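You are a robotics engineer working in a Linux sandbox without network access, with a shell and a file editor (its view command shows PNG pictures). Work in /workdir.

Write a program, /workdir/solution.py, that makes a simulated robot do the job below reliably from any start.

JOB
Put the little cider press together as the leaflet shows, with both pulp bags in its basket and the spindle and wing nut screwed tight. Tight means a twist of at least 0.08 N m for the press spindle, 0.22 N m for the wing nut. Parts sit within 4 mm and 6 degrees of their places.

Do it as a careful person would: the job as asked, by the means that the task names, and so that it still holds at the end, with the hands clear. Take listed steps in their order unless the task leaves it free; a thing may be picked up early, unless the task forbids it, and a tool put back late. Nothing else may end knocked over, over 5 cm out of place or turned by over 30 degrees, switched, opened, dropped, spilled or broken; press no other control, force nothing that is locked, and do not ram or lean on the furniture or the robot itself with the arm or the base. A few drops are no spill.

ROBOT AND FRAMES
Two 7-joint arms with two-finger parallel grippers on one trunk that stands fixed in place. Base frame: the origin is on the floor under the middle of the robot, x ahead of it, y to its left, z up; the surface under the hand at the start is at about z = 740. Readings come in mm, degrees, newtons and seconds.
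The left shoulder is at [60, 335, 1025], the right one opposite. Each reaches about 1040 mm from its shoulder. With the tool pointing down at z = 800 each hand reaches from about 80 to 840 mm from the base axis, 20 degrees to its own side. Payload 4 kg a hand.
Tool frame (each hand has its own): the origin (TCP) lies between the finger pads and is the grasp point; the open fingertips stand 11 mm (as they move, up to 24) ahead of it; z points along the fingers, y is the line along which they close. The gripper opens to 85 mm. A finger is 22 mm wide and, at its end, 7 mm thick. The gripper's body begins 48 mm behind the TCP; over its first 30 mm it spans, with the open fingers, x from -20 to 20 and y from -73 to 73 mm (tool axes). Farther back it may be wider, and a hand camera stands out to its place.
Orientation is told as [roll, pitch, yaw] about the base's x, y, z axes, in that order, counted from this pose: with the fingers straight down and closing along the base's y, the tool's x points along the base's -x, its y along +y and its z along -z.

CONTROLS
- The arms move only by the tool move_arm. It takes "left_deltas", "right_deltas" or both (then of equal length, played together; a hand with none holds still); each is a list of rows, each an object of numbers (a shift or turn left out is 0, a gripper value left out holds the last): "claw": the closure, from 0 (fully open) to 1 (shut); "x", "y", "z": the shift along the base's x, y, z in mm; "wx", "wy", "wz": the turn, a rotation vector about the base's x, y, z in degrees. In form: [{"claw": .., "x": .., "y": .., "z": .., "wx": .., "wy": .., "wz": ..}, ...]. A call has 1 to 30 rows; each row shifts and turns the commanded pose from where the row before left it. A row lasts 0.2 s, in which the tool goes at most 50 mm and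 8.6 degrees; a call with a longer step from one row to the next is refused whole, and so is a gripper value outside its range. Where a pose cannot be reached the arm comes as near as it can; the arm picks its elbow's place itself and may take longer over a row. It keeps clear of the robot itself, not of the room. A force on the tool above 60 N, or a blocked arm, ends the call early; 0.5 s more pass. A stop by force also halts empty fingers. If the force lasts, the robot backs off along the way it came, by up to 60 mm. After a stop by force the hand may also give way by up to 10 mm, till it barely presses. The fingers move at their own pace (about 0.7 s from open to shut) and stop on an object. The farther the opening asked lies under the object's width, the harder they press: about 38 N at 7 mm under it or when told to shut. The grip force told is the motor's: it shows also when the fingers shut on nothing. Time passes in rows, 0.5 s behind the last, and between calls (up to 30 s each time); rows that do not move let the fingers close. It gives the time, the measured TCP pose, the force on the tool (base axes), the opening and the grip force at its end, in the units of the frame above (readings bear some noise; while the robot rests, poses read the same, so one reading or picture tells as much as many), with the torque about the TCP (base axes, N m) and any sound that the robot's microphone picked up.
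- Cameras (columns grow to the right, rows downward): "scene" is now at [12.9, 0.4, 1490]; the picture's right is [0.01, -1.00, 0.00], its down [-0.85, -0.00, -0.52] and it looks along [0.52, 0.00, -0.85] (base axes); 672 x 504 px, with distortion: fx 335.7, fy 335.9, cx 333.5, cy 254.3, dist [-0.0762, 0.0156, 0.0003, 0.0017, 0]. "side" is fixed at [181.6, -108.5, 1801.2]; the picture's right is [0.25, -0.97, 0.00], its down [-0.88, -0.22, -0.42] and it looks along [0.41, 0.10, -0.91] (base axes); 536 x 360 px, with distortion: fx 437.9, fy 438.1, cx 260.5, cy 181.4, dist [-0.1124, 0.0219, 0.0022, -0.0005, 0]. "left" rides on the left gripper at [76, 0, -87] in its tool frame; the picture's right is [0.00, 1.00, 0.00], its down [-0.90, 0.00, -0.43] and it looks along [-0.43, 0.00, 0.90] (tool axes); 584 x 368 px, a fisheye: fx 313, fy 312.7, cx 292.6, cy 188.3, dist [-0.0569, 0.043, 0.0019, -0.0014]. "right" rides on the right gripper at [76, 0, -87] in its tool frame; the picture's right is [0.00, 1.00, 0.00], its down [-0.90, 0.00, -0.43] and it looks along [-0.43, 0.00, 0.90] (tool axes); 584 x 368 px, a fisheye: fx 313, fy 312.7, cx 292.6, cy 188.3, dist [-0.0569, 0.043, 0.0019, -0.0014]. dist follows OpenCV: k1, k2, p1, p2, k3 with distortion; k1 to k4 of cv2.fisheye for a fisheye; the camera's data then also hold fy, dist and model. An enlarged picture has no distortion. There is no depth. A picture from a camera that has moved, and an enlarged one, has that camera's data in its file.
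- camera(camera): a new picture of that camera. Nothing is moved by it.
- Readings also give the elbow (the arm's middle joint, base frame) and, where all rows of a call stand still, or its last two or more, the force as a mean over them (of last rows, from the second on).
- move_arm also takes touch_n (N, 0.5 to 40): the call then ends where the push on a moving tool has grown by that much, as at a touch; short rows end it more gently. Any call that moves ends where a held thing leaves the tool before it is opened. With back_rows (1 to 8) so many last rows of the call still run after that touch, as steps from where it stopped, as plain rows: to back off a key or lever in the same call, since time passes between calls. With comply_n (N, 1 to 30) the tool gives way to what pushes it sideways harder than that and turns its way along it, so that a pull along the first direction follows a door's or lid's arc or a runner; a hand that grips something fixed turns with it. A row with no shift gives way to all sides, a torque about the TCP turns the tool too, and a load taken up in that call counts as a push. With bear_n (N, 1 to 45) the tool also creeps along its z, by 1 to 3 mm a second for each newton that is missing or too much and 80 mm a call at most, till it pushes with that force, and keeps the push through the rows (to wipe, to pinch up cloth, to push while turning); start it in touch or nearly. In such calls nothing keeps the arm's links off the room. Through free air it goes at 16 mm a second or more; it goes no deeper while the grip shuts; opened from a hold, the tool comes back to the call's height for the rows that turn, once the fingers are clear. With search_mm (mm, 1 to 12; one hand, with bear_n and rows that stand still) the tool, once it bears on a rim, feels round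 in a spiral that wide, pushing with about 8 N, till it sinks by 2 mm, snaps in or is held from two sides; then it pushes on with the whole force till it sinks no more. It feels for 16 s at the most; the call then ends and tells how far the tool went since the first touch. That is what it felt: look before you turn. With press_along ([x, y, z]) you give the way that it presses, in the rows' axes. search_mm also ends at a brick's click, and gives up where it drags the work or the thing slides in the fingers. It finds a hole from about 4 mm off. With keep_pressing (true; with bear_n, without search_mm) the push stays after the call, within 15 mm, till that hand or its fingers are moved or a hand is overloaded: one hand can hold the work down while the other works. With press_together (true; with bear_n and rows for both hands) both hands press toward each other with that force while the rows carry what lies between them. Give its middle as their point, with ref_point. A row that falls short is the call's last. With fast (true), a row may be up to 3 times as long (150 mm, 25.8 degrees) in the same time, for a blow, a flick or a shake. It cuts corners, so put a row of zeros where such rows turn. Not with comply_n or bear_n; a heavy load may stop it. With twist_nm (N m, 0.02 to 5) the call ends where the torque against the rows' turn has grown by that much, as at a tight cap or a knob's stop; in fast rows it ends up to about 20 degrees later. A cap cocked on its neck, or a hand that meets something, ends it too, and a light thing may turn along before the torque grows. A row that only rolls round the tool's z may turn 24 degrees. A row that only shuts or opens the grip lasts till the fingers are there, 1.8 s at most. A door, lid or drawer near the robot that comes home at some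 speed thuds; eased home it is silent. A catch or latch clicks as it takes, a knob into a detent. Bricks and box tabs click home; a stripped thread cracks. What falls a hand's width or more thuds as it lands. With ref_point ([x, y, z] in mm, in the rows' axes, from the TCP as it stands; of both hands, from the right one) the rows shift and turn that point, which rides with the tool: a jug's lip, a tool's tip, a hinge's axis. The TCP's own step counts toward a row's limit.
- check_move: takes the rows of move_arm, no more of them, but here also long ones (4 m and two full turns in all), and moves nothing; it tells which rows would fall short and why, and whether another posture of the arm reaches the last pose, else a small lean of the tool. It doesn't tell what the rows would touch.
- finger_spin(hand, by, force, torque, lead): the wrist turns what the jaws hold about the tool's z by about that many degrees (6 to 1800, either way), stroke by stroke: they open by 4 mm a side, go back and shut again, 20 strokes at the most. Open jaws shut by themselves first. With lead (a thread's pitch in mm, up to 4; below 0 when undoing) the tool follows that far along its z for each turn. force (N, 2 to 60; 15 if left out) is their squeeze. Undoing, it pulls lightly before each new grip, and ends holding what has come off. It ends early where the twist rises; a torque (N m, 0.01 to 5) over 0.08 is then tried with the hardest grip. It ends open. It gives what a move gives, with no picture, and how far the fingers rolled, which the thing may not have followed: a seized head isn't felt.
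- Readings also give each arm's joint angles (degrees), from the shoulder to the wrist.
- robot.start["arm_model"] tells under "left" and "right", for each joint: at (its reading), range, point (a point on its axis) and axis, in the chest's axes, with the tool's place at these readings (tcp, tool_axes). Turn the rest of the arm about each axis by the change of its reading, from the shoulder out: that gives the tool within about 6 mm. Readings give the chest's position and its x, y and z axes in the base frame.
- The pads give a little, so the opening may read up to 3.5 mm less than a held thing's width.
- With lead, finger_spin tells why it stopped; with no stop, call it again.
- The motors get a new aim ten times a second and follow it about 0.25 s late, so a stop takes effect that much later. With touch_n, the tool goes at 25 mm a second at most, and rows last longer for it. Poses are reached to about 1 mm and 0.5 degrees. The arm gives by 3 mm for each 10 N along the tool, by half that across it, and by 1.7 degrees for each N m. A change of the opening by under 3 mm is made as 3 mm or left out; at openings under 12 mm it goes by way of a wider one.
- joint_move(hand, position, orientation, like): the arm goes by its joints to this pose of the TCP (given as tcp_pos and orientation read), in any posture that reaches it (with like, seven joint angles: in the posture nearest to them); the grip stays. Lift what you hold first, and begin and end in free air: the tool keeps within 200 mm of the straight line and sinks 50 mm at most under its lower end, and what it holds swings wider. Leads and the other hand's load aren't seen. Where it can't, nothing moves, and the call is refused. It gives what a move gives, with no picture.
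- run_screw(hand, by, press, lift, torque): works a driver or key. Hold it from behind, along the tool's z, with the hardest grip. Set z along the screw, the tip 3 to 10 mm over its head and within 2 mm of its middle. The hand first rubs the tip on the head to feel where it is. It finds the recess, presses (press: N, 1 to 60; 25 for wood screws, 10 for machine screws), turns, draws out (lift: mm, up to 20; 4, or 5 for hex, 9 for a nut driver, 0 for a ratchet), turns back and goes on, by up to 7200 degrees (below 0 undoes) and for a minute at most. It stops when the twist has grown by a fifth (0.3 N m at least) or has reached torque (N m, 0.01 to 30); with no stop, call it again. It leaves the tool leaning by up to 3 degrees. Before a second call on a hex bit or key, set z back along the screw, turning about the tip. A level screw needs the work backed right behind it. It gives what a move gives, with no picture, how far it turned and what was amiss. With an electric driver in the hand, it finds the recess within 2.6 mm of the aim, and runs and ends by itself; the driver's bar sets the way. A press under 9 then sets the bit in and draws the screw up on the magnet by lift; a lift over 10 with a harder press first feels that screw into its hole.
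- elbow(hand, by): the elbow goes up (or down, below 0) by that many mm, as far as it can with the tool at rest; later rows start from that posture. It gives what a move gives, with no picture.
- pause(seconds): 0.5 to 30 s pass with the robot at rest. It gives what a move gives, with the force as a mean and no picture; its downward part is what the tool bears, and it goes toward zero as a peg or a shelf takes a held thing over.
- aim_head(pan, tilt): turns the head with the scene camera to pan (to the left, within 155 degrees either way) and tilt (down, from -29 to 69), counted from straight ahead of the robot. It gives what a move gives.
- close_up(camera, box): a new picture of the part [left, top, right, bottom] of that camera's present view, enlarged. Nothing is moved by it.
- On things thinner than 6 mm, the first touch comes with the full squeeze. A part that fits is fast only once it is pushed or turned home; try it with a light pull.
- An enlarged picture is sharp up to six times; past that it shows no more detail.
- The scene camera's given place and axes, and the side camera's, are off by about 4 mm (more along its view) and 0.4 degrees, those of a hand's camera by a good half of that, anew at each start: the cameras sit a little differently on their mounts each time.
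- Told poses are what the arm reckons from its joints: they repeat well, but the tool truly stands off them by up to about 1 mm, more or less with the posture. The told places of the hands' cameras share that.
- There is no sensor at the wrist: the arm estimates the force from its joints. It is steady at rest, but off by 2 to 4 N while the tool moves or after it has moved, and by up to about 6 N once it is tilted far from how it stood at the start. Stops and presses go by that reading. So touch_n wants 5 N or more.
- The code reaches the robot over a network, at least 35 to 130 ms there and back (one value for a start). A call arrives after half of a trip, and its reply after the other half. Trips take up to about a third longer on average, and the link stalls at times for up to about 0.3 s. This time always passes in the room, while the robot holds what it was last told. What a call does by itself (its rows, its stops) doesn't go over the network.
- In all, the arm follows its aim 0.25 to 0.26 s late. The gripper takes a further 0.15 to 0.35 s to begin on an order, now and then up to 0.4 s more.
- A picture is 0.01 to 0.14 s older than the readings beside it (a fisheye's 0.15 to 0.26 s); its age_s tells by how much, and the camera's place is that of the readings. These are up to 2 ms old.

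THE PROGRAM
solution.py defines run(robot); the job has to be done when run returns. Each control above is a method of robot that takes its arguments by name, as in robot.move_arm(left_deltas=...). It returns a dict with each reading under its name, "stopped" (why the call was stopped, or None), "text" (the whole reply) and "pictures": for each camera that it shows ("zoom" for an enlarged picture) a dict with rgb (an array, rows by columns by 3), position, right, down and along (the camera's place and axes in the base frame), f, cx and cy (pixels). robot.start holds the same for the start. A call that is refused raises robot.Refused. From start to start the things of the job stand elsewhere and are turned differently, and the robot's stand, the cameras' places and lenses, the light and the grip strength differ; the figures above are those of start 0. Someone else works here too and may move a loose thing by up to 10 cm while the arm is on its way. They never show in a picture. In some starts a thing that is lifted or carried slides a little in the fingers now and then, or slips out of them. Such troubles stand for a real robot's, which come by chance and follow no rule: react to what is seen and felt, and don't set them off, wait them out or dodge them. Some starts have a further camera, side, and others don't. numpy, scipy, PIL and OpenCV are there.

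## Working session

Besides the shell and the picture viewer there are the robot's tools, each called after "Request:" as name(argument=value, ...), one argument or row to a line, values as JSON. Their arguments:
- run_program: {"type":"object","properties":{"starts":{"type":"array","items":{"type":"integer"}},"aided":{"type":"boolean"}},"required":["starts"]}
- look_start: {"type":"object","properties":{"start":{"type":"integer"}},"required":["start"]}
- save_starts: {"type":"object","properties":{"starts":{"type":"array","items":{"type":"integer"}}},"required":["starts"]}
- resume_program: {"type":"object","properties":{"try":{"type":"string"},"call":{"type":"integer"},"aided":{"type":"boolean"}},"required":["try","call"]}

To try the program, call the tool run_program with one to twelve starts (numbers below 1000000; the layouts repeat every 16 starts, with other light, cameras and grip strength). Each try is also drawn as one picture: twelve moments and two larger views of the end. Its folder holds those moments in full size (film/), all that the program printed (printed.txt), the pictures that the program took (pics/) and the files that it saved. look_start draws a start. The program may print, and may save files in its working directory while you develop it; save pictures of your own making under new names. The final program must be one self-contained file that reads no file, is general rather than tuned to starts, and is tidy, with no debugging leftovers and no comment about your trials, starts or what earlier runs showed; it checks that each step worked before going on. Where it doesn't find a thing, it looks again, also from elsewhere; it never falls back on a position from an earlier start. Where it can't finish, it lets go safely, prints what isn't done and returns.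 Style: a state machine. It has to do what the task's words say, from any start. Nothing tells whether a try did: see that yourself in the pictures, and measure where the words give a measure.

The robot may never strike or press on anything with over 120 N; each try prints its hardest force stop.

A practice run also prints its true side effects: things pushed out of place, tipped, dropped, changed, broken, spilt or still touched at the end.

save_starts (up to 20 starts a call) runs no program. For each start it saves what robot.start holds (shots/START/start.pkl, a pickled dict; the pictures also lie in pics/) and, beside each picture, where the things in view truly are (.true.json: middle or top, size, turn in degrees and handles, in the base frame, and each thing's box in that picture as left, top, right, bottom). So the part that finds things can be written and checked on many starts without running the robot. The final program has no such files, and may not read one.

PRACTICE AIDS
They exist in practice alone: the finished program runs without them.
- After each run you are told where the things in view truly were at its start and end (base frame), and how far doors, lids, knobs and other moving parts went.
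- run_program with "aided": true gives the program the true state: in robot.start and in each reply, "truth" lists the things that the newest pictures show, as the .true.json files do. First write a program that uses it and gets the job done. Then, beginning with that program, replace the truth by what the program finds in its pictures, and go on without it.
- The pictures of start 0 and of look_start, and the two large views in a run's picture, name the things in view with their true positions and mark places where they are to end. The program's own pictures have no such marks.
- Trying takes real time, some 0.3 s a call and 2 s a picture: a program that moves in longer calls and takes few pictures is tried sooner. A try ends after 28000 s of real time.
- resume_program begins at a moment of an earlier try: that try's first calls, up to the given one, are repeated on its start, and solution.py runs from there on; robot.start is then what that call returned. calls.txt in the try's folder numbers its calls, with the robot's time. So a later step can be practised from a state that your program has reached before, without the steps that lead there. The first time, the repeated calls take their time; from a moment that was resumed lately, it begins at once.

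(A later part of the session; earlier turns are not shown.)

Request:
run_program(
  starts=[92,93,94,95,96,97,98,99,100,101,102,103],
  aided=false,
)

```text
start 92: the program crashed; ended at 99 s after 49 calls; force stops 0; side effects: cp stave0 is still touched; picture: runs/038_start92/film.png
truly, at the start (base frame, mm): cider press pan middle [468.0, 181.0, 767.0], turned 71.0 degrees; oak stave middle [416.0, 535.0, 805.0], turned -90.0 degrees; oak stave middle [416.0, 485.0, 805.0], turned -90.0 degrees; oak stave middle [416.0, 435.0, 805.0], turned -90.0 degrees; oak stave middle [416.0, 385.0, 805.0], turned -90.0 degrees; oak stave middle [471.0, 535.0, 805.0], turned -90.0 degrees; oak stave middle [471.0, 485.0, 805.0], turned -90.0 degrees; oak stave middle [471.0, 435.0, 805.0], turned -90.0 degrees; oak stave middle [471.0, 385.0, 805.0], turned -90.0 degrees; basket hoop middle [628.0, 512.0, 749.0], turned 108.0 degrees; pulp bag middle [656.0, 49.0, 792.0], turned -151.0 degrees; half round board middle [512.0, -16.0, 753.0], turned 40.0 degrees; pressing block middle [693.0, -104.0, 752.0], turned -75.0 degrees; pulp bag middle [398.0, -17.0, 792.0], turned -9.0 degrees; half round board middle [663.0, 204.0, 753.0], turned 143.0 degrees; pressing block middle [510.0, -150.0, 752.0], turned -42.0 degrees
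truly, at the end (base frame, mm): cider press pan middle [468.0, 181.0, 767.0], turned 71.0 degrees; oak stave middle [416.0, 535.0, 833.0], turned -90.0 degrees; oak stave middle [416.0, 485.0, 805.0], turned -90.0 degrees; oak stave middle [416.0, 435.0, 805.0], turned -90.0 degrees; oak stave middle [416.0, 385.0, 805.0], turned -90.0 degrees; oak stave middle [471.0, 535.0, 805.0], turned -90.0 degrees; oak stave middle [471.0, 485.0, 805.0], turned -90.0 degrees; oak stave middle [471.0, 435.0, 805.0], turned -90.0 degrees; oak stave middle [471.0, 385.0, 805.0], turned -90.0 degrees; basket hoop middle [628.0, 512.0, 749.0], turned 108.0 degrees; pulp bag middle [656.0, 49.0, 792.0], turned -151.0 degrees; half round board middle [512.0, -16.0, 753.0], turned 40.0 degrees; pressing block middle [693.0, -104.0, 752.0], turned -75.0 degrees; pulp bag middle [398.0, -17.0, 792.0], turned -9.0 degrees; half round board middle [663.0, 204.0, 753.0], turned 143.0 degrees; pressing block middle [510.0, -150.0, 752.0], turned -42.0 degrees
Traceback (most recent call last):
  File "solution.py", line 2019, in run
    Job(robot).run()
    ~~~~~~~~~~~~~~^^
  File "solution.py", line 1502, in run
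    state = getattr(self, state.name.lower())()
  File "solution.py", line 1872, in seat
    self.travel(arm, self.over_seat(seat.hover + 10, seat.aside))
    ~~~~~~~~~~~^^^^^^^^^^^^^^^^^^^^^^^^^^^^^^^^^^^^^^^^^^^^^^^^^^
  File "solution.py", line 1531, in travel
    legs = self.bench.route(arm, goal, opening)
  File "solution.py", line 1296, in route
    for height in (self.headroom(),) * to_table + TRAVEL_HEIGHTS:
                  ~~~~~~~~~~~~~~~~~~~^~~~~~~~~~
TypeError: can't multiply sequence by non-int of type 'numpy.bool'

start 93: the program crashed; ended at 88 s after 48 calls; force stops 0; side effects: cp stave3 is still touched; picture: runs/038_start93/film.png
truly, at the start (base frame, mm): cider press pan middle [568.0, 43.0, 767.0], turned -89.0 degrees; oak stave middle [466.0, 385.0, 805.0], turned -90.0 degrees; oak stave middle [466.0, 335.0, 805.0], turned -90.0 degrees; oak stave middle [466.0, 285.0, 805.0], turned -90.0 degrees; oak stave middle [466.0, 235.0, 805.0], turned -90.0 degrees; oak stave middle [521.0, 385.0, 805.0], turned -90.0 degrees; oak stave middle [521.0, 335.0, 805.0], turned -90.0 degrees; oak stave middle [521.0, 285.0, 805.0], turned -90.0 degrees; oak stave middle [521.0, 235.0, 805.0], turned -90.0 degrees; basket hoop middle [679.0, 418.0, 749.0], turned 20.0 degrees; pulp bag middle [560.0, -149.0, 792.0], turned 156.0 degrees; half round board middle [420.0, -23.0, 753.0], turned -180.0 degrees; pressing block middle [490.0, -121.0, 752.0], turned -106.0 degrees; pulp bag middle [641.0, -229.0, 792.0], turned 179.0 degrees; half round board middle [402.0, 96.0, 753.0], turned 175.0 degrees; pressing block middle [738.0, -293.0, 752.0], turned -33.0 degrees
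truly, at the end (base frame, mm): cider press pan middle [568.0, 43.0, 767.0], turned -89.0 degrees; oak stave middle [466.0, 385.0, 805.0], turned -90.0 degrees; oak stave middle [466.0, 335.0, 805.0], turned -90.0 degrees; oak stave middle [466.0, 285.0, 805.0], turned -90.0 degrees; oak stave middle [466.0, 235.0, 833.0], turned -90.0 degrees; oak stave middle [521.0, 385.0, 805.0], turned -90.0 degrees; oak stave middle [521.0, 335.0, 805.0], turned -90.0 degrees; oak stave middle [521.0, 285.0, 805.0], turned -90.0 degrees; oak stave middle [521.0, 235.0, 805.0], turned -90.0 degrees; basket hoop middle [679.0, 418.0, 749.0], turned 20.0 degrees; pulp bag middle [560.0, -149.0, 792.0], turned 156.0 degrees; half round board middle [420.0, -23.0, 753.0], turned -180.0 degrees; pressing block middle [490.0, -121.0, 752.0], turned -106.0 degrees; pulp bag middle [641.0, -229.0, 792.0], turned 179.0 degrees; half round board middle [402.0, 96.0, 753.0], turned 175.0 degrees; pressing block middle [738.0, -293.0, 752.0], turned -33.0 degrees
Traceback (most recent call last):
  File "solution.py", line 2019, in run
    Job(robot).run()
    ~~~~~~~~~~~~~~^^
  File "solution.py", line 1502, in run
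    state = getattr(self, state.name.lower())()
  File "solution.py", line 1872, in seat
    self.travel(arm, self.over_seat(seat.hover + 10, seat.aside))
    ~~~~~~~~~~~^^^^^^^^^^^^^^^^^^^^^^^^^^^^^^^^^^^^^^^^^^^^^^^^^^
  File "solution.py", line 1531, in travel
    legs = self.bench.route(arm, goal, opening)
  File "solution.py", line 1296, in route
    for height in (self.headroom(),) * to_table + TRAVEL_HEIGHTS:
                  ~~~~~~~~~~~~~~~~~~~^~~~~~~~~~
TypeError: can't multiply sequence by non-int of type 'numpy.bool'

start 94: the program crashed; ended at 91 s after 48 calls; force stops 0; side effects: cp stave3 is still touched; picture: runs/038_start94/film.png
truly, at the start (base frame, mm): cider press pan middle [596.0, 66.0, 767.0], turned -83.0 degrees; oak stave middle [516.0, 385.0, 805.0], turned -90.0 degrees; oak stave middle [516.0, 335.0, 805.0], turned -90.0 degrees; oak stave middle [516.0, 285.0, 805.0], turned -90.0 degrees; oak stave middle [516.0, 235.0, 805.0], turned -90.0 degrees; oak stave middle [571.0, 385.0, 805.0], turned -90.0 degrees; oak stave middle [571.0, 335.0, 805.0], turned -90.0 degrees; oak stave middle [571.0, 285.0, 805.0], turned -90.0 degrees; oak stave middle [571.0, 235.0, 805.0], turned -90.0 degrees; basket hoop middle [757.0, 449.0, 749.0], turned 97.0 degrees; pulp bag middle [794.0, 40.0, 792.0], turned 32.0 degrees; half round board middle [541.0, -124.0, 753.0], turned -69.0 degrees; pressing block middle [797.0, -162.0, 752.0], turned 17.0 degrees; pulp bag middle [736.0, -299.0, 792.0], turned -18.0 degrees; half round board middle [582.0, -223.0, 753.0], turned -94.0 degrees; pressing block middle [742.0, -66.0, 752.0], turned -88.0 degrees
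truly, at the end (base frame, mm): cider press pan middle [596.0, 66.0, 767.0], turned -83.0 degrees; oak stave middle [516.0, 385.0, 805.0], turned -90.0 degrees; oak stave middle [516.0, 335.0, 805.0], turned -90.0 degrees; oak stave middle [516.0, 285.0, 805.0], turned -90.0 degrees; oak stave middle [516.0, 235.0, 833.0], turned -89.0 degrees; oak stave middle [571.0, 385.0, 805.0], turned -90.0 degrees; oak stave middle [571.0, 335.0, 805.0], turned -90.0 degrees; oak stave middle [571.0, 285.0, 805.0], turned -90.0 degrees; oak stave middle [571.0, 235.0, 805.0], turned -90.0 degrees; basket hoop middle [757.0, 449.0, 749.0], turned 97.0 degrees; pulp bag middle [794.0, 40.0, 792.0], turned 32.0 degrees; half round board middle [541.0, -124.0, 753.0], turned -69.0 degrees; pressing block middle [797.0, -162.0, 752.0], turned 17.0 degrees; pulp bag middle [736.0, -299.0, 792.0], turned -18.0 degrees; half round board middle [582.0, -223.0, 753.0], turned -94.0 degrees; pressing block middle [742.0, -66.0, 752.0], turned -88.0 degrees
Traceback (most recent call last):
  File "solution.py", line 2019, in run
    Job(robot).run()
    ~~~~~~~~~~~~~~^^
  File "solution.py", line 1502, in run
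    state = getattr(self, state.name.lower())()
  File "solution.py", line 1872, in seat
    self.travel(arm, self.over_seat(seat.hover + 10, seat.aside))
    ~~~~~~~~~~~^^^^^^^^^^^^^^^^^^^^^^^^^^^^^^^^^^^^^^^^^^^^^^^^^^
  File "solution.py", line 1531, in travel
    legs = self.bench.route(arm, goal, opening)
  File "solution.py", line 1296, in route
    for height in (self.headroom(),) * to_table + TRAVEL_HEIGHTS:
                  ~~~~~~~~~~~~~~~~~~~^~~~~~~~~~
TypeError: can't multiply sequence by non-int of type 'numpy.bool'

start 95: the program crashed; ended at 89 s after 48 calls; force stops 0; side effects: cp stave0 is still touched; picture: runs/038_start95/film.png
truly, at the start (base frame, mm): cider press pan middle [496.0, 189.0, 767.0], turned -1.0 degrees; oak stave middle [466.0, 485.0, 805.0], turned -90.0 degrees; oak stave middle [466.0, 435.0, 805.0], turned -90.0 degrees; oak stave middle [466.0, 385.0, 805.0], turned -90.0 degrees; oak stave middle [466.0, 335.0, 805.0], turned -90.0 degrees; oak stave middle [521.0, 485.0, 805.0], turned -90.0 degrees; oak stave middle [521.0, 435.0, 805.0], turned -90.0 degrees; oak stave middle [521.0, 385.0, 805.0], turned -90.0 degrees; oak stave middle [521.0, 335.0, 805.0], turned -90.0 degrees; basket hoop middle [671.0, 477.0, 749.0], turned 26.0 degrees; pulp bag middle [653.0, -107.0, 792.0], turned 166.0 degrees; half round board middle [699.0, 138.0, 753.0], turned 83.0 degrees; pressing block middle [587.0, -198.0, 752.0], turned 121.0 degrees; pulp bag middle [453.0, -183.0, 792.0], turned -147.0 degrees; half round board middle [644.0, -310.0, 753.0], turned -106.0 degrees; pressing block middle [553.0, 14.0, 752.0], turned -25.0 degrees
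truly, at the end (base frame, mm): cider press pan middle [496.0, 189.0, 767.0], turned -1.0 degrees; oak stave middle [465.0, 485.0, 833.0], turned -90.0 degrees; oak stave middle [466.0, 435.0, 805.0], turned -90.0 degrees; oak stave middle [466.0, 385.0, 805.0], turned -90.0 degrees; oak stave middle [466.0, 335.0, 805.0], turned -90.0 degrees; oak stave middle [521.0, 485.0, 805.0], turned -90.0 degrees; oak stave middle [521.0, 435.0, 805.0], turned -90.0 degrees; oak stave middle [521.0, 385.0, 805.0], turned -90.0 degrees; oak stave middle [521.0, 335.0, 805.0], turned -90.0 degrees; basket hoop middle [671.0, 477.0, 749.0], turned 26.0 degrees; pulp bag middle [653.0, -107.0, 792.0], turned 166.0 degrees; half round board middle [699.0, 138.0, 753.0], turned 83.0 degrees; pressing block middle [587.0, -198.0, 752.0], turned 121.0 degrees; pulp bag middle [453.0, -183.0, 792.0], turned -147.0 degrees; half round board middle [644.0, -310.0, 753.0], turned -106.0 degrees; pressing block middle [553.0, 14.0, 752.0], turned -25.0 degrees
Traceback (most recent call last):
  File "solution.py", line 2019, in run
    Job(robot).run()
    ~~~~~~~~~~~~~~^^
  File "solution.py", line 1502, in run
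    state = getattr(self, state.name.lower())()
  File "solution.py", line 1872, in seat
    self.travel(arm, self.over_seat(seat.hover + 10, seat.aside))
    ~~~~~~~~~~~^^^^^^^^^^^^^^^^^^^^^^^^^^^^^^^^^^^^^^^^^^^^^^^^^^
  File "solution.py", line 1531, in travel
    legs = self.bench.route(arm, goal, opening)
  File "solution.py", line 1296, in route
    for height in (self.headroom(),) * to_table + TRAVEL_HEIGHTS:
                  ~~~~~~~~~~~~~~~~~~~^~~~~~~~~~
TypeError: can't multiply sequence by non-int of type 'numpy.bool'

start 96: the program crashed; ended at 87 s after 48 calls; force stops 0; side effects: cp stave3 is still touched; picture: runs/038_start96/film.png
truly, at the start (base frame, mm): cider press pan middle [533.0, -9.0, 767.0], turned -172.0 degrees; oak stave middle [466.0, 335.0, 805.0], turned -90.0 degrees; oak stave middle [466.0, 285.0, 805.0], turned -90.0 degrees; oak stave middle [466.0, 235.0, 805.0], turned -90.0 degrees; oak stave middle [466.0, 185.0, 805.0], turned -90.0 degrees; oak stave middle [521.0, 335.0, 805.0], turned -90.0 degrees; oak stave middle [521.0, 285.0, 805.0], turned -90.0 degrees; oak stave middle [521.0, 235.0, 805.0], turned -90.0 degrees; oak stave middle [521.0, 185.0, 805.0], turned -90.0 degrees; basket hoop middle [703.0, 282.0, 749.0], turned 2.0 degrees; pulp bag middle [735.0, -206.0, 792.0], turned -134.0 degrees; half round board middle [675.0, -489.0, 753.0], turned -102.0 degrees; pressing block middle [785.0, -353.0, 752.0], turned 101.0 degrees; pulp bag middle [732.0, -28.0, 792.0], turned -151.0 degrees; half round board middle [452.0, -209.0, 753.0], turned -155.0 degrees; pressing block middle [600.0, -198.0, 752.0], turned 102.0 degrees
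truly, at the end (base frame, mm): cider press pan middle [533.0, -9.0, 767.0], turned -172.0 degrees; oak stave middle [466.0, 335.0, 805.0], turned -90.0 degrees; oak stave middle [466.0, 285.0, 805.0], turned -90.0 degrees; oak stave middle [466.0, 235.0, 805.0], turned -90.0 degrees; oak stave middle [466.0, 186.0, 833.0], turned -90.0 degrees; oak stave middle [521.0, 335.0, 805.0], turned -90.0 degrees; oak stave middle [521.0, 285.0, 805.0], turned -90.0 degrees; oak stave middle [521.0, 235.0, 805.0], turned -90.0 degrees; oak stave middle [521.0, 185.0, 805.0], turned -90.0 degrees; basket hoop middle [703.0, 282.0, 749.0], turned 2.0 degrees; pulp bag middle [735.0, -206.0, 792.0], turned -134.0 degrees; half round board middle [675.0, -489.0, 753.0], turned -102.0 degrees; pressing block middle [785.0, -353.0, 752.0], turned 101.0 degrees; pulp bag middle [732.0, -28.0, 792.0], turned -151.0 degrees; half round board middle [452.0, -209.0, 753.0], turned -155.0 degrees; pressing block middle [600.0, -198.0, 752.0], turned 102.0 degrees
Traceback (most recent call last):
  File "solution.py", line 2019, in run
    Job(robot).run()
    ~~~~~~~~~~~~~~^^
  File "solution.py", line 1502, in run
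    state = getattr(self, state.name.lower())()
  File "solution.py", line 1872, in seat
    self.travel(arm, self.over_seat(seat.hover + 10, seat.aside))
    ~~~~~~~~~~~^^^^^^^^^^^^^^^^^^^^^^^^^^^^^^^^^^^^^^^^^^^^^^^^^^
  File "solution.py", line 1531, in travel
    legs = self.bench.route(arm, goal, opening)
  File "solution.py", line 1296, in route
    for height in (self.headroom(),) * to_table + TRAVEL_HEIGHTS:
                  ~~~~~~~~~~~~~~~~~~~^~~~~~~~~~
TypeError: can't multiply sequence by non-int of type 'numpy.bool'

start 97: the program crashed; ended at 87 s after 47 calls; force stops 0; side effects: cp stave0 is still touched; picture: runs/038_start97/film.png
truly, at the start (base frame, mm): cider press pan middle [501.0, 170.0, 767.0], turned -92.0 degrees; oak stave middle [416.0, 485.0, 805.0], turned -90.0 degrees; oak stave middle [416.0, 435.0, 805.0], turned -90.0 degrees; oak stave middle [416.0, 385.0, 805.0], turned -90.0 degrees; oak stave middle [416.0, 335.0, 805.0], turned -90.0 degrees; oak stave middle [471.0, 485.0, 805.0], turned -90.0 degrees; oak stave middle [471.0, 435.0, 805.0], turned -90.0 degrees; oak stave middle [471.0, 385.0, 805.0], turned -90.0 degrees; oak stave middle [471.0, 335.0, 805.0], turned -90.0 degrees; basket hoop middle [658.0, 445.0, 749.0], turned 171.0 degrees; pulp bag middle [662.0, 91.0, 792.0], turned 8.0 degrees; half round board middle [597.0, -298.0, 753.0], turned 49.0 degrees; pressing block middle [448.0, -201.0, 752.0], turned 91.0 degrees; pulp bag middle [638.0, -57.0, 792.0], turned 150.0 degrees; half round board middle [501.0, 17.0, 753.0], turned -79.0 degrees; pressing block middle [402.0, -11.0, 752.0], turned 76.0 degrees
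truly, at the end (base frame, mm): cider press pan middle [501.0, 170.0, 767.0], turned -92.0 degrees; oak stave middle [415.0, 485.0, 834.0], turned -90.0 degrees; oak stave middle [416.0, 435.0, 805.0], turned -90.0 degrees; oak stave middle [416.0, 385.0, 805.0], turned -90.0 degrees; oak stave middle [416.0, 335.0, 805.0], turned -90.0 degrees; oak stave middle [471.0, 485.0, 805.0], turned -90.0 degrees; oak stave middle [471.0, 435.0, 805.0], turned -90.0 degrees; oak stave middle [471.0, 385.0, 805.0], turned -90.0 degrees; oak stave middle [471.0, 335.0, 805.0], turned -90.0 degrees; basket hoop middle [658.0, 445.0, 749.0], turned 171.0 degrees; pulp bag middle [662.0, 91.0, 792.0], turned 8.0 degrees; half round board middle [597.0, -298.0, 753.0], turned 49.0 degrees; pressing block middle [448.0, -201.0, 752.0], turned 91.0 degrees; pulp bag middle [638.0, -57.0, 792.0], turned 150.0 degrees; half round board middle [501.0, 17.0, 753.0], turned -79.0 degrees; pressing block middle [402.0, -11.0, 752.0], turned 76.0 degrees
Traceback (most recent call last):
  File "solution.py", line 2019, in run
    Job(robot).run()
    ~~~~~~~~~~~~~~^^
  File "solution.py", line 1502, in run
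    state = getattr(self, state.name.lower())()
  File "solution.py", line 1872, in seat
    self.travel(arm, self.over_seat(seat.hover + 10, seat.aside))
    ~~~~~~~~~~~^^^^^^^^^^^^^^^^^^^^^^^^^^^^^^^^^^^^^^^^^^^^^^^^^^
  File "solution.py", line 1531, in travel
    legs = self.bench.route(arm, goal, opening)
  File "solution.py", line 1296, in route
    for height in (self.headroom(),) * to_table + TRAVEL_HEIGHTS:
                  ~~~~~~~~~~~~~~~~~~~^~~~~~~~~~
TypeError: can't multiply sequence by non-int of type 'numpy.bool'

start 98: the program crashed; ended at 125 s after 62 calls; force stops 0; side effects: cp stave3 is still touched; picture: runs/038_start98/film.png
truly, at the start (base frame, mm): cider press pan middle [701.0, 79.0, 767.0], turned 82.0 degrees; oak stave middle [516.0, 385.0, 805.0], turned -90.0 degrees; oak stave middle [516.0, 335.0, 805.0], turned -90.0 degrees; oak stave middle [516.0, 285.0, 805.0], turned -90.0 degrees; oak stave middle [516.0, 235.0, 805.0], turned -90.0 degrees; oak stave middle [571.0, 385.0, 805.0], turned -90.0 degrees; oak stave middle [571.0, 335.0, 805.0], turned -90.0 degrees; oak stave middle [571.0, 285.0, 805.0], turned -90.0 degrees; oak stave middle [571.0, 235.0, 805.0], turned -90.0 degrees; basket hoop middle [695.0, 393.0, 749.0], turned -97.0 degrees; pulp bag middle [834.0, -113.0, 792.0], turned 175.0 degrees; half round board middle [721.0, -110.0, 753.0], turned -72.0 degrees; pressing block middle [715.0, -342.0, 752.0], turned 45.0 degrees; pulp bag middle [704.0, -425.0, 792.0], turned -73.0 degrees; half round board middle [530.0, -320.0, 753.0], turned 65.0 degrees; pressing block middle [639.0, -182.0, 752.0], turned 84.0 degrees
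truly, at the end (base frame, mm): cider press pan middle [657.0, 85.0, 767.0], turned 82.0 degrees; oak stave middle [516.0, 385.0, 805.0], turned -90.0 degrees; oak stave middle [516.0, 335.0, 805.0], turned -90.0 degrees; oak stave middle [516.0, 285.0, 805.0], turned -90.0 degrees; oak stave middle [515.0, 235.0, 833.0], turned -90.0 degrees; oak stave middle [571.0, 385.0, 805.0], turned -90.0 degrees; oak stave middle [571.0, 335.0, 805.0], turned -90.0 degrees; oak stave middle [571.0, 285.0, 805.0], turned -90.0 degrees; oak stave middle [571.0, 235.0, 805.0], turned -90.0 degrees; basket hoop middle [695.0, 393.0, 749.0], turned -97.0 degrees; pulp bag middle [834.0, -113.0, 792.0], turned 175.0 degrees; half round board middle [721.0, -110.0, 753.0], turned -72.0 degrees; pressing block middle [715.0, -342.0, 752.0], turned 45.0 degrees; pulp bag middle [704.0, -425.0, 792.0], turned -73.0 degrees; half round board middle [530.0, -320.0, 753.0], turned 65.0 degrees; pressing block middle [639.0, -182.0, 752.0], turned 84.0 degrees
Traceback (most recent call last):
  File "solution.py", line 2019, in run
    Job(robot).run()
    ~~~~~~~~~~~~~~^^
  File "solution.py", line 1502, in run
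    state = getattr(self, state.name.lower())()
  File "solution.py", line 1872, in seat
    self.travel(arm, self.over_seat(seat.hover + 10, seat.aside))
    ~~~~~~~~~~~^^^^^^^^^^^^^^^^^^^^^^^^^^^^^^^^^^^^^^^^^^^^^^^^^^
  File "solution.py", line 1531, in travel
    legs = self.bench.route(arm, goal, opening)
  File "solution.py", line 1296, in route
    for height in (self.headroom(),) * to_table + TRAVEL_HEIGHTS:
                  ~~~~~~~~~~~~~~~~~~~^~~~~~~~~~
TypeError: can't multiply sequence by non-int of type 'numpy.bool'

start 99: the program crashed; ended at 86 s after 47 calls; force stops 0; side effects: cp stave0 is still touched; picture: runs/038_start99/film.png
truly, at the start (base frame, mm): cider press pan middle [501.0, 102.0, 767.0], turned 165.0 degrees; oak stave middle [415.0, 435.0, 805.0], turned -90.0 degrees; oak stave middle [415.0, 385.0, 805.0], turned -90.0 degrees; oak stave middle [415.0, 335.0, 805.0], turned -90.0 degrees; oak stave middle [415.0, 285.0, 805.0], turned -90.0 degrees; oak stave middle [470.0, 435.0, 805.0], turned -90.0 degrees; oak stave middle [470.0, 385.0, 805.0], turned -90.0 degrees; oak stave middle [470.0, 335.0, 805.0], turned -90.0 degrees; oak stave middle [470.0, 285.0, 805.0], turned -90.0 degrees; basket hoop middle [626.0, 478.0, 749.0], turned 7.0 degrees; pulp bag middle [783.0, -140.0, 792.0], turned 146.0 degrees; half round board middle [421.0, -377.0, 753.0], turned 80.0 degrees; pressing block middle [693.0, -288.0, 752.0], turned 68.0 degrees; pulp bag middle [649.0, -117.0, 792.0], turned -29.0 degrees; half round board middle [470.0, -273.0, 753.0], turned -135.0 degrees; pressing block middle [598.0, -300.0, 752.0], turned -55.0 degrees
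truly, at the end (base frame, mm): cider press pan middle [501.0, 102.0, 767.0], turned 165.0 degrees; oak stave middle [415.0, 435.0, 833.0], turned -90.0 degrees; oak stave middle [415.0, 385.0, 805.0], turned -90.0 degrees; oak stave middle [415.0, 335.0, 805.0], turned -90.0 degrees; oak stave middle [415.0, 285.0, 805.0], turned -90.0 degrees; oak stave middle [470.0, 435.0, 805.0], turned -90.0 degrees; oak stave middle [470.0, 385.0, 805.0], turned -90.0 degrees; oak stave middle [470.0, 335.0, 805.0], turned -90.0 degrees; oak stave middle [470.0, 285.0, 805.0], turned -90.0 degrees; basket hoop middle [626.0, 478.0, 749.0], turned 7.0 degrees; pulp bag middle [783.0, -140.0, 792.0], turned 146.0 degrees; half round board middle [421.0, -377.0, 753.0], turned 80.0 degrees; pressing block middle [693.0, -288.0, 752.0], turned 68.0 degrees; pulp bag middle [649.0, -117.0, 792.0], turned -29.0 degrees; half round board middle [470.0, -273.0, 753.0], turned -135.0 degrees; pressing block middle [598.0, -300.0, 752.0], turned -55.0 degrees
Traceback (most recent call last):
  File "solution.py", line 2019, in run
    Job(robot).run()
    ~~~~~~~~~~~~~~^^
  File "solution.py", line 1502, in run
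    state = getattr(self, state.name.lower())()
  File "solution.py", line 1872, in seat
    self.travel(arm, self.over_seat(seat.hover + 10, seat.aside))
    ~~~~~~~~~~~^^^^^^^^^^^^^^^^^^^^^^^^^^^^^^^^^^^^^^^^^^^^^^^^^^
  File "solution.py", line 1531, in travel
    legs = self.bench.route(arm, goal, opening)
  File "solution.py", line 1296, in route
    for height in (self.headroom(),) * to_table + TRAVEL_HEIGHTS:
                  ~~~~~~~~~~~~~~~~~~~^~~~~~~~~~
TypeError: can't multiply sequence by non-int of type 'numpy.bool'

start 100: the program crashed; ended at 86 s after 47 calls; force stops 0; side effects: cp stave3 is still touched; picture: runs/038_start100/film.png
truly, at the start (base frame, mm): cider press pan middle [517.0, 124.0, 767.0], turned -175.0 degrees; oak stave middle [366.0, 435.0, 805.0], turned -90.0 degrees; oak stave middle [366.0, 385.0, 805.0], turned -90.0 degrees; oak stave middle [366.0, 335.0, 805.0], turned -90.0 degrees; oak stave middle [366.0, 285.0, 805.0], turned -90.0 degrees; oak stave middle [421.0, 435.0, 805.0], turned -90.0 degrees; oak stave middle [421.0, 385.0, 805.0], turned -90.0 degrees; oak stave middle [421.0, 335.0, 805.0], turned -90.0 degrees; oak stave middle [421.0, 285.0, 805.0], turned -90.0 degrees; basket hoop middle [641.0, 461.0, 749.0], turned 65.0 degrees; pulp bag middle [536.0, -80.0, 792.0], turned -20.0 degrees; half round board middle [339.0, -59.0, 753.0], turned -92.0 degrees; pressing block middle [365.0, 34.0, 752.0], turned 87.0 degrees; pulp bag middle [629.0, -382.0, 792.0], turned -69.0 degrees; half round board middle [357.0, -177.0, 753.0], turned -92.0 degrees; pressing block middle [491.0, -371.0, 752.0], turned -5.0 degrees
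truly, at the end (base frame, mm): cider press pan middle [517.0, 124.0, 767.0], turned -175.0 degrees; oak stave middle [366.0, 435.0, 805.0], turned -90.0 degrees; oak stave middle [366.0, 385.0, 805.0], turned -90.0 degrees; oak stave middle [366.0, 335.0, 805.0], turned -90.0 degrees; oak stave middle [366.0, 285.0, 833.0], turned -90.0 degrees; oak stave middle [421.0, 435.0, 805.0], turned -90.0 degrees; oak stave middle [421.0, 385.0, 805.0], turned -90.0 degrees; oak stave middle [421.0, 335.0, 805.0], turned -90.0 degrees; oak stave middle [421.0, 285.0, 805.0], turned -90.0 degrees; basket hoop middle [641.0, 461.0, 749.0], turned 65.0 degrees; pulp bag middle [536.0, -80.0, 792.0], turned -20.0 degrees; half round board middle [339.0, -59.0, 753.0], turned -92.0 degrees; pressing block middle [365.0, 34.0, 752.0], turned 87.0 degrees; pulp bag middle [629.0, -382.0, 792.0], turned -69.0 degrees; half round board middle [357.0, -177.0, 753.0], turned -92.0 degrees; pressing block middle [491.0, -371.0, 752.0], turned -5.0 degrees
Traceback (most recent call last):
  File "solution.py", line 2019, in run
    Job(robot).run()
    ~~~~~~~~~~~~~~^^
  File "solution.py", line 1502, in run
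    state = getattr(self, state.name.lower())()
  File "solution.py", line 1872, in seat
    self.travel(arm, self.over_seat(seat.hover + 10, seat.aside))
    ~~~~~~~~~~~^^^^^^^^^^^^^^^^^^^^^^^^^^^^^^^^^^^^^^^^^^^^^^^^^^
  File "solution.py", line 1531, in travel
    legs = self.bench.route(arm, goal, opening)
  File "solution.py", line 1296, in route
    for height in (self.headroom(),) * to_table + TRAVEL_HEIGHTS:
                  ~~~~~~~~~~~~~~~~~~~^~~~~~~~~~
TypeError: can't multiply sequence by non-int of type 'numpy.bool'

start 101: the program crashed; ended at 90 s after 47 calls; force stops 0; side effects: cp stave3 is still touched; picture: runs/038_start101/film.png
truly, at the start (base frame, mm): cider press pan middle [485.0, 108.0, 767.0], turned -90.0 degrees; oak stave middle [366.0, 485.0, 805.0], turned -90.0 degrees; oak stave middle [366.0, 435.0, 805.0], turned -90.0 degrees; oak stave middle [366.0, 385.0, 805.0], turned -90.0 degrees; oak stave middle [366.0, 335.0, 805.0], turned -90.0 degrees; oak stave middle [421.0, 485.0, 805.0], turned -90.0 degrees; oak stave middle [421.0, 435.0, 805.0], turned -90.0 degrees; oak stave middle [421.0, 385.0, 805.0], turned -90.0 degrees; oak stave middle [421.0, 335.0, 805.0], turned -90.0 degrees; basket hoop middle [608.0, 456.0, 749.0], turned 94.0 degrees; pulp bag middle [571.0, -47.0, 792.0], turned 122.0 degrees; half round board middle [314.0, 166.0, 753.0], turned -6.0 degrees; pressing block middle [404.0, -135.0, 752.0], turned 99.0 degrees; pulp bag middle [441.0, -265.0, 792.0], turned -179.0 degrees; half round board middle [618.0, -341.0, 753.0], turned 15.0 degrees; pressing block middle [674.0, -91.0, 752.0], turned -55.0 degrees
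truly, at the end (base frame, mm): cider press pan middle [485.0, 108.0, 767.0], turned -90.0 degrees; oak stave middle [366.0, 485.0, 805.0], turned -90.0 degrees; oak stave middle [366.0, 435.0, 805.0], turned -90.0 degrees; oak stave middle [366.0, 385.0, 805.0], turned -90.0 degrees; oak stave middle [366.0, 335.0, 833.0], turned -90.0 degrees; oak stave middle [421.0, 485.0, 805.0], turned -90.0 degrees; oak stave middle [421.0, 435.0, 805.0], turned -90.0 degrees; oak stave middle [421.0, 385.0, 805.0], turned -90.0 degrees; oak stave middle [421.0, 335.0, 805.0], turned -90.0 degrees; basket hoop middle [608.0, 456.0, 749.0], turned 94.0 degrees; pulp bag middle [571.0, -47.0, 792.0], turned 122.0 degrees; half round board middle [314.0, 166.0, 753.0], turned -6.0 degrees; pressing block middle [404.0, -135.0, 752.0], turned 99.0 degrees; pulp bag middle [441.0, -265.0, 792.0], turned -179.0 degrees; half round board middle [618.0, -341.0, 753.0], turned 15.0 degrees; pressing block middle [674.0, -91.0, 752.0], turned -55.0 degrees
Traceback (most recent call last):
  File "solution.py", line 2019, in run
    Job(robot).run()
    ~~~~~~~~~~~~~~^^
  File "solution.py", line 1502, in run
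    state = getattr(self, state.name.lower())()
  File "solution.py", line 1872, in seat
    self.travel(arm, self.over_seat(seat.hover + 10, seat.aside))
    ~~~~~~~~~~~^^^^^^^^^^^^^^^^^^^^^^^^^^^^^^^^^^^^^^^^^^^^^^^^^^
  File "solution.py", line 1531, in travel
    legs = self.bench.route(arm, goal, opening)
  File "solution.py", line 1296, in route
    for height in (self.headroom(),) * to_table + TRAVEL_HEIGHTS:
                  ~~~~~~~~~~~~~~~~~~~^~~~~~~~~~
TypeError: can't multiply sequence by non-int of type 'numpy.bool'

start 102: the program crashed; ended at 96 s after 51 calls; force stops 0; side effects: cp stave7 is still touched; picture: runs/038_start102/film.png
truly, at the start (base frame, mm): cider press pan middle [604.0, 163.0, 767.0], turned 95.0 degrees; oak stave middle [466.0, 485.0, 805.0], turned -90.0 degrees; oak stave middle [466.0, 435.0, 805.0], turned -90.0 degrees; oak stave middle [466.0, 385.0, 805.0], turned -90.0 degrees; oak stave middle [466.0, 335.0, 805.0], turned -90.0 degrees; oak stave middle [521.0, 485.0, 805.0], turned -90.0 degrees; oak stave middle [521.0, 435.0, 805.0], turned -90.0 degrees; oak stave middle [521.0, 385.0, 805.0], turned -90.0 degrees; oak stave middle [521.0, 335.0, 805.0], turned -90.0 degrees; basket hoop middle [722.0, 420.0, 749.0], turned -98.0 degrees; pulp bag middle [740.0, -6.0, 792.0], turned 27.0 degrees; half round board middle [628.0, -57.0, 753.0], turned -123.0 degrees; pressing block middle [523.0, -21.0, 752.0], turned 97.0 degrees; pulp bag middle [466.0, -261.0, 792.0], turned -41.0 degrees; half round board middle [440.0, -77.0, 753.0], turned 90.0 degrees; pressing block middle [444.0, -146.0, 752.0], turned 21.0 degrees
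truly, at the end (base frame, mm): cider press pan middle [604.0, 163.0, 767.0], turned 95.0 degrees; oak stave middle [466.0, 485.0, 805.0], turned -90.0 degrees; oak stave middle [466.0, 435.0, 805.0], turned -90.0 degrees; oak stave middle [466.0, 385.0, 805.0], turned -90.0 degrees; oak stave middle [466.0, 335.0, 805.0], turned -90.0 degrees; oak stave middle [521.0, 485.0, 805.0], turned -90.0 degrees; oak stave middle [521.0, 435.0, 805.0], turned -90.0 degrees; oak stave middle [521.0, 385.0, 805.0], turned -90.0 degrees; oak stave middle [521.0, 335.0, 833.0], turned -90.0 degrees; basket hoop middle [722.0, 420.0, 749.0], turned -98.0 degrees; pulp bag middle [740.0, -6.0, 792.0], turned 27.0 degrees; half round board middle [628.0, -57.0, 753.0], turned -123.0 degrees; pressing block middle [523.0, -21.0, 752.0], turned 97.0 degrees; pulp bag middle [466.0, -261.0, 792.0], turned -41.0 degrees; half round board middle [440.0, -77.0, 753.0], turned 90.0 degrees; pressing block middle [444.0, -146.0, 752.0], turned 21.0 degrees
Traceback (most recent call last):
  File "solution.py", line 2019, in run
    Job(robot).run()
    ~~~~~~~~~~~~~~^^
  File "solution.py", line 1502, in run
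    state = getattr(self, state.name.lower())()
  File "solution.py", line 1872, in seat
    self.travel(arm, self.over_seat(seat.hover + 10, seat.aside))
    ~~~~~~~~~~~^^^^^^^^^^^^^^^^^^^^^^^^^^^^^^^^^^^^^^^^^^^^^^^^^^
  File "solution.py", line 1531, in travel
    legs = self.bench.route(arm, goal, opening)
  File "solution.py", line 1296, in route
    for height in (self.headroom(),) * to_table + TRAVEL_HEIGHTS:
                  ~~~~~~~~~~~~~~~~~~~^~~~~~~~~~
TypeError: can't multiply sequence by non-int of type 'numpy.bool'

start 103: the program crashed; ended at 118 s after 62 calls; force stops 0; side effects: cp stave3 is still touched; picture: runs/038_start103/film.png
truly, at the start (base frame, mm): cider press pan middle [671.0, 78.0, 767.0], turned 1.0 degrees; oak stave middle [466.0, 385.0, 805.0], turned -90.0 degrees; oak stave middle [466.0, 335.0, 805.0], turned -90.0 degrees; oak stave middle [466.0, 285.0, 805.0], turned -90.0 degrees; oak stave middle [466.0, 235.0, 805.0], turned -90.0 degrees; oak stave middle [521.0, 385.0, 805.0], turned -90.0 degrees; oak stave middle [521.0, 335.0, 805.0], turned -90.0 degrees; oak stave middle [521.0, 285.0, 805.0], turned -90.0 degrees; oak stave middle [521.0, 235.0, 805.0], turned -90.0 degrees; basket hoop middle [658.0, 348.0, 749.0], turned 27.0 degrees; pulp bag middle [726.0, -123.0, 792.0], turned 116.0 degrees; half round board middle [484.0, -154.0, 753.0], turned -1.0 degrees; pressing block middle [656.0, -400.0, 752.0], turned 132.0 degrees; pulp bag middle [464.0, -335.0, 792.0], turned -176.0 degrees; half round board middle [464.0, -23.0, 753.0], turned 166.0 degrees; pressing block middle [715.0, -268.0, 752.0], turned 123.0 degrees
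truly, at the end (base frame, mm): cider press pan middle [641.0, 73.0, 767.0], turned 2.0 degrees; oak stave middle [466.0, 385.0, 805.0], turned -90.0 degrees; oak stave middle [466.0, 335.0, 805.0], turned -90.0 degrees; oak stave middle [466.0, 285.0, 805.0], turned -90.0 degrees; oak stave middle [465.0, 235.0, 833.0], turned -90.0 degrees; oak stave middle [521.0, 385.0, 805.0], turned -90.0 degrees; oak stave middle [521.0, 335.0, 805.0], turned -90.0 degrees; oak stave middle [521.0, 285.0, 805.0], turned -90.0 degrees; oak stave middle [521.0, 235.0, 805.0], turned -90.0 degrees; basket hoop middle [658.0, 348.0, 749.0], turned 27.0 degrees; pulp bag middle [726.0, -123.0, 792.0], turned 116.0 degrees; half round board middle [484.0, -154.0, 753.0], turned -1.0 degrees; pressing block middle [656.0, -400.0, 752.0], turned 132.0 degrees; pulp bag middle [464.0, -335.0, 792.0], turned -176.0 degrees; half round board middle [464.0, -23.0, 753.0], turned 166.0 degrees; pressing block middle [715.0, -268.0, 752.0], turned 123.0 degrees
Traceback (most recent call last):
  File "solution.py", line 2019, in run
    Job(robot).run()
    ~~~~~~~~~~~~~~^^
  File "solution.py", line 1502, in run
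    state = getattr(self, state.name.lower())()
  File "solution.py", line 1872, in seat
    self.travel(arm, self.over_seat(seat.hover + 10, seat.aside))
    ~~~~~~~~~~~^^^^^^^^^^^^^^^^^^^^^^^^^^^^^^^^^^^^^^^^^^^^^^^^^^
  File "solution.py", line 1531, in travel
    legs = self.bench.route(arm, goal, opening)
  File "solution.py", line 1296, in route
    for height in (self.headroom(),) * to_table + TRAVEL_HEIGHTS:
                  ~~~~~~~~~~~~~~~~~~~^~~~~~~~~~
TypeError: can't multiply sequence by non-int of type 'numpy.bool'
```

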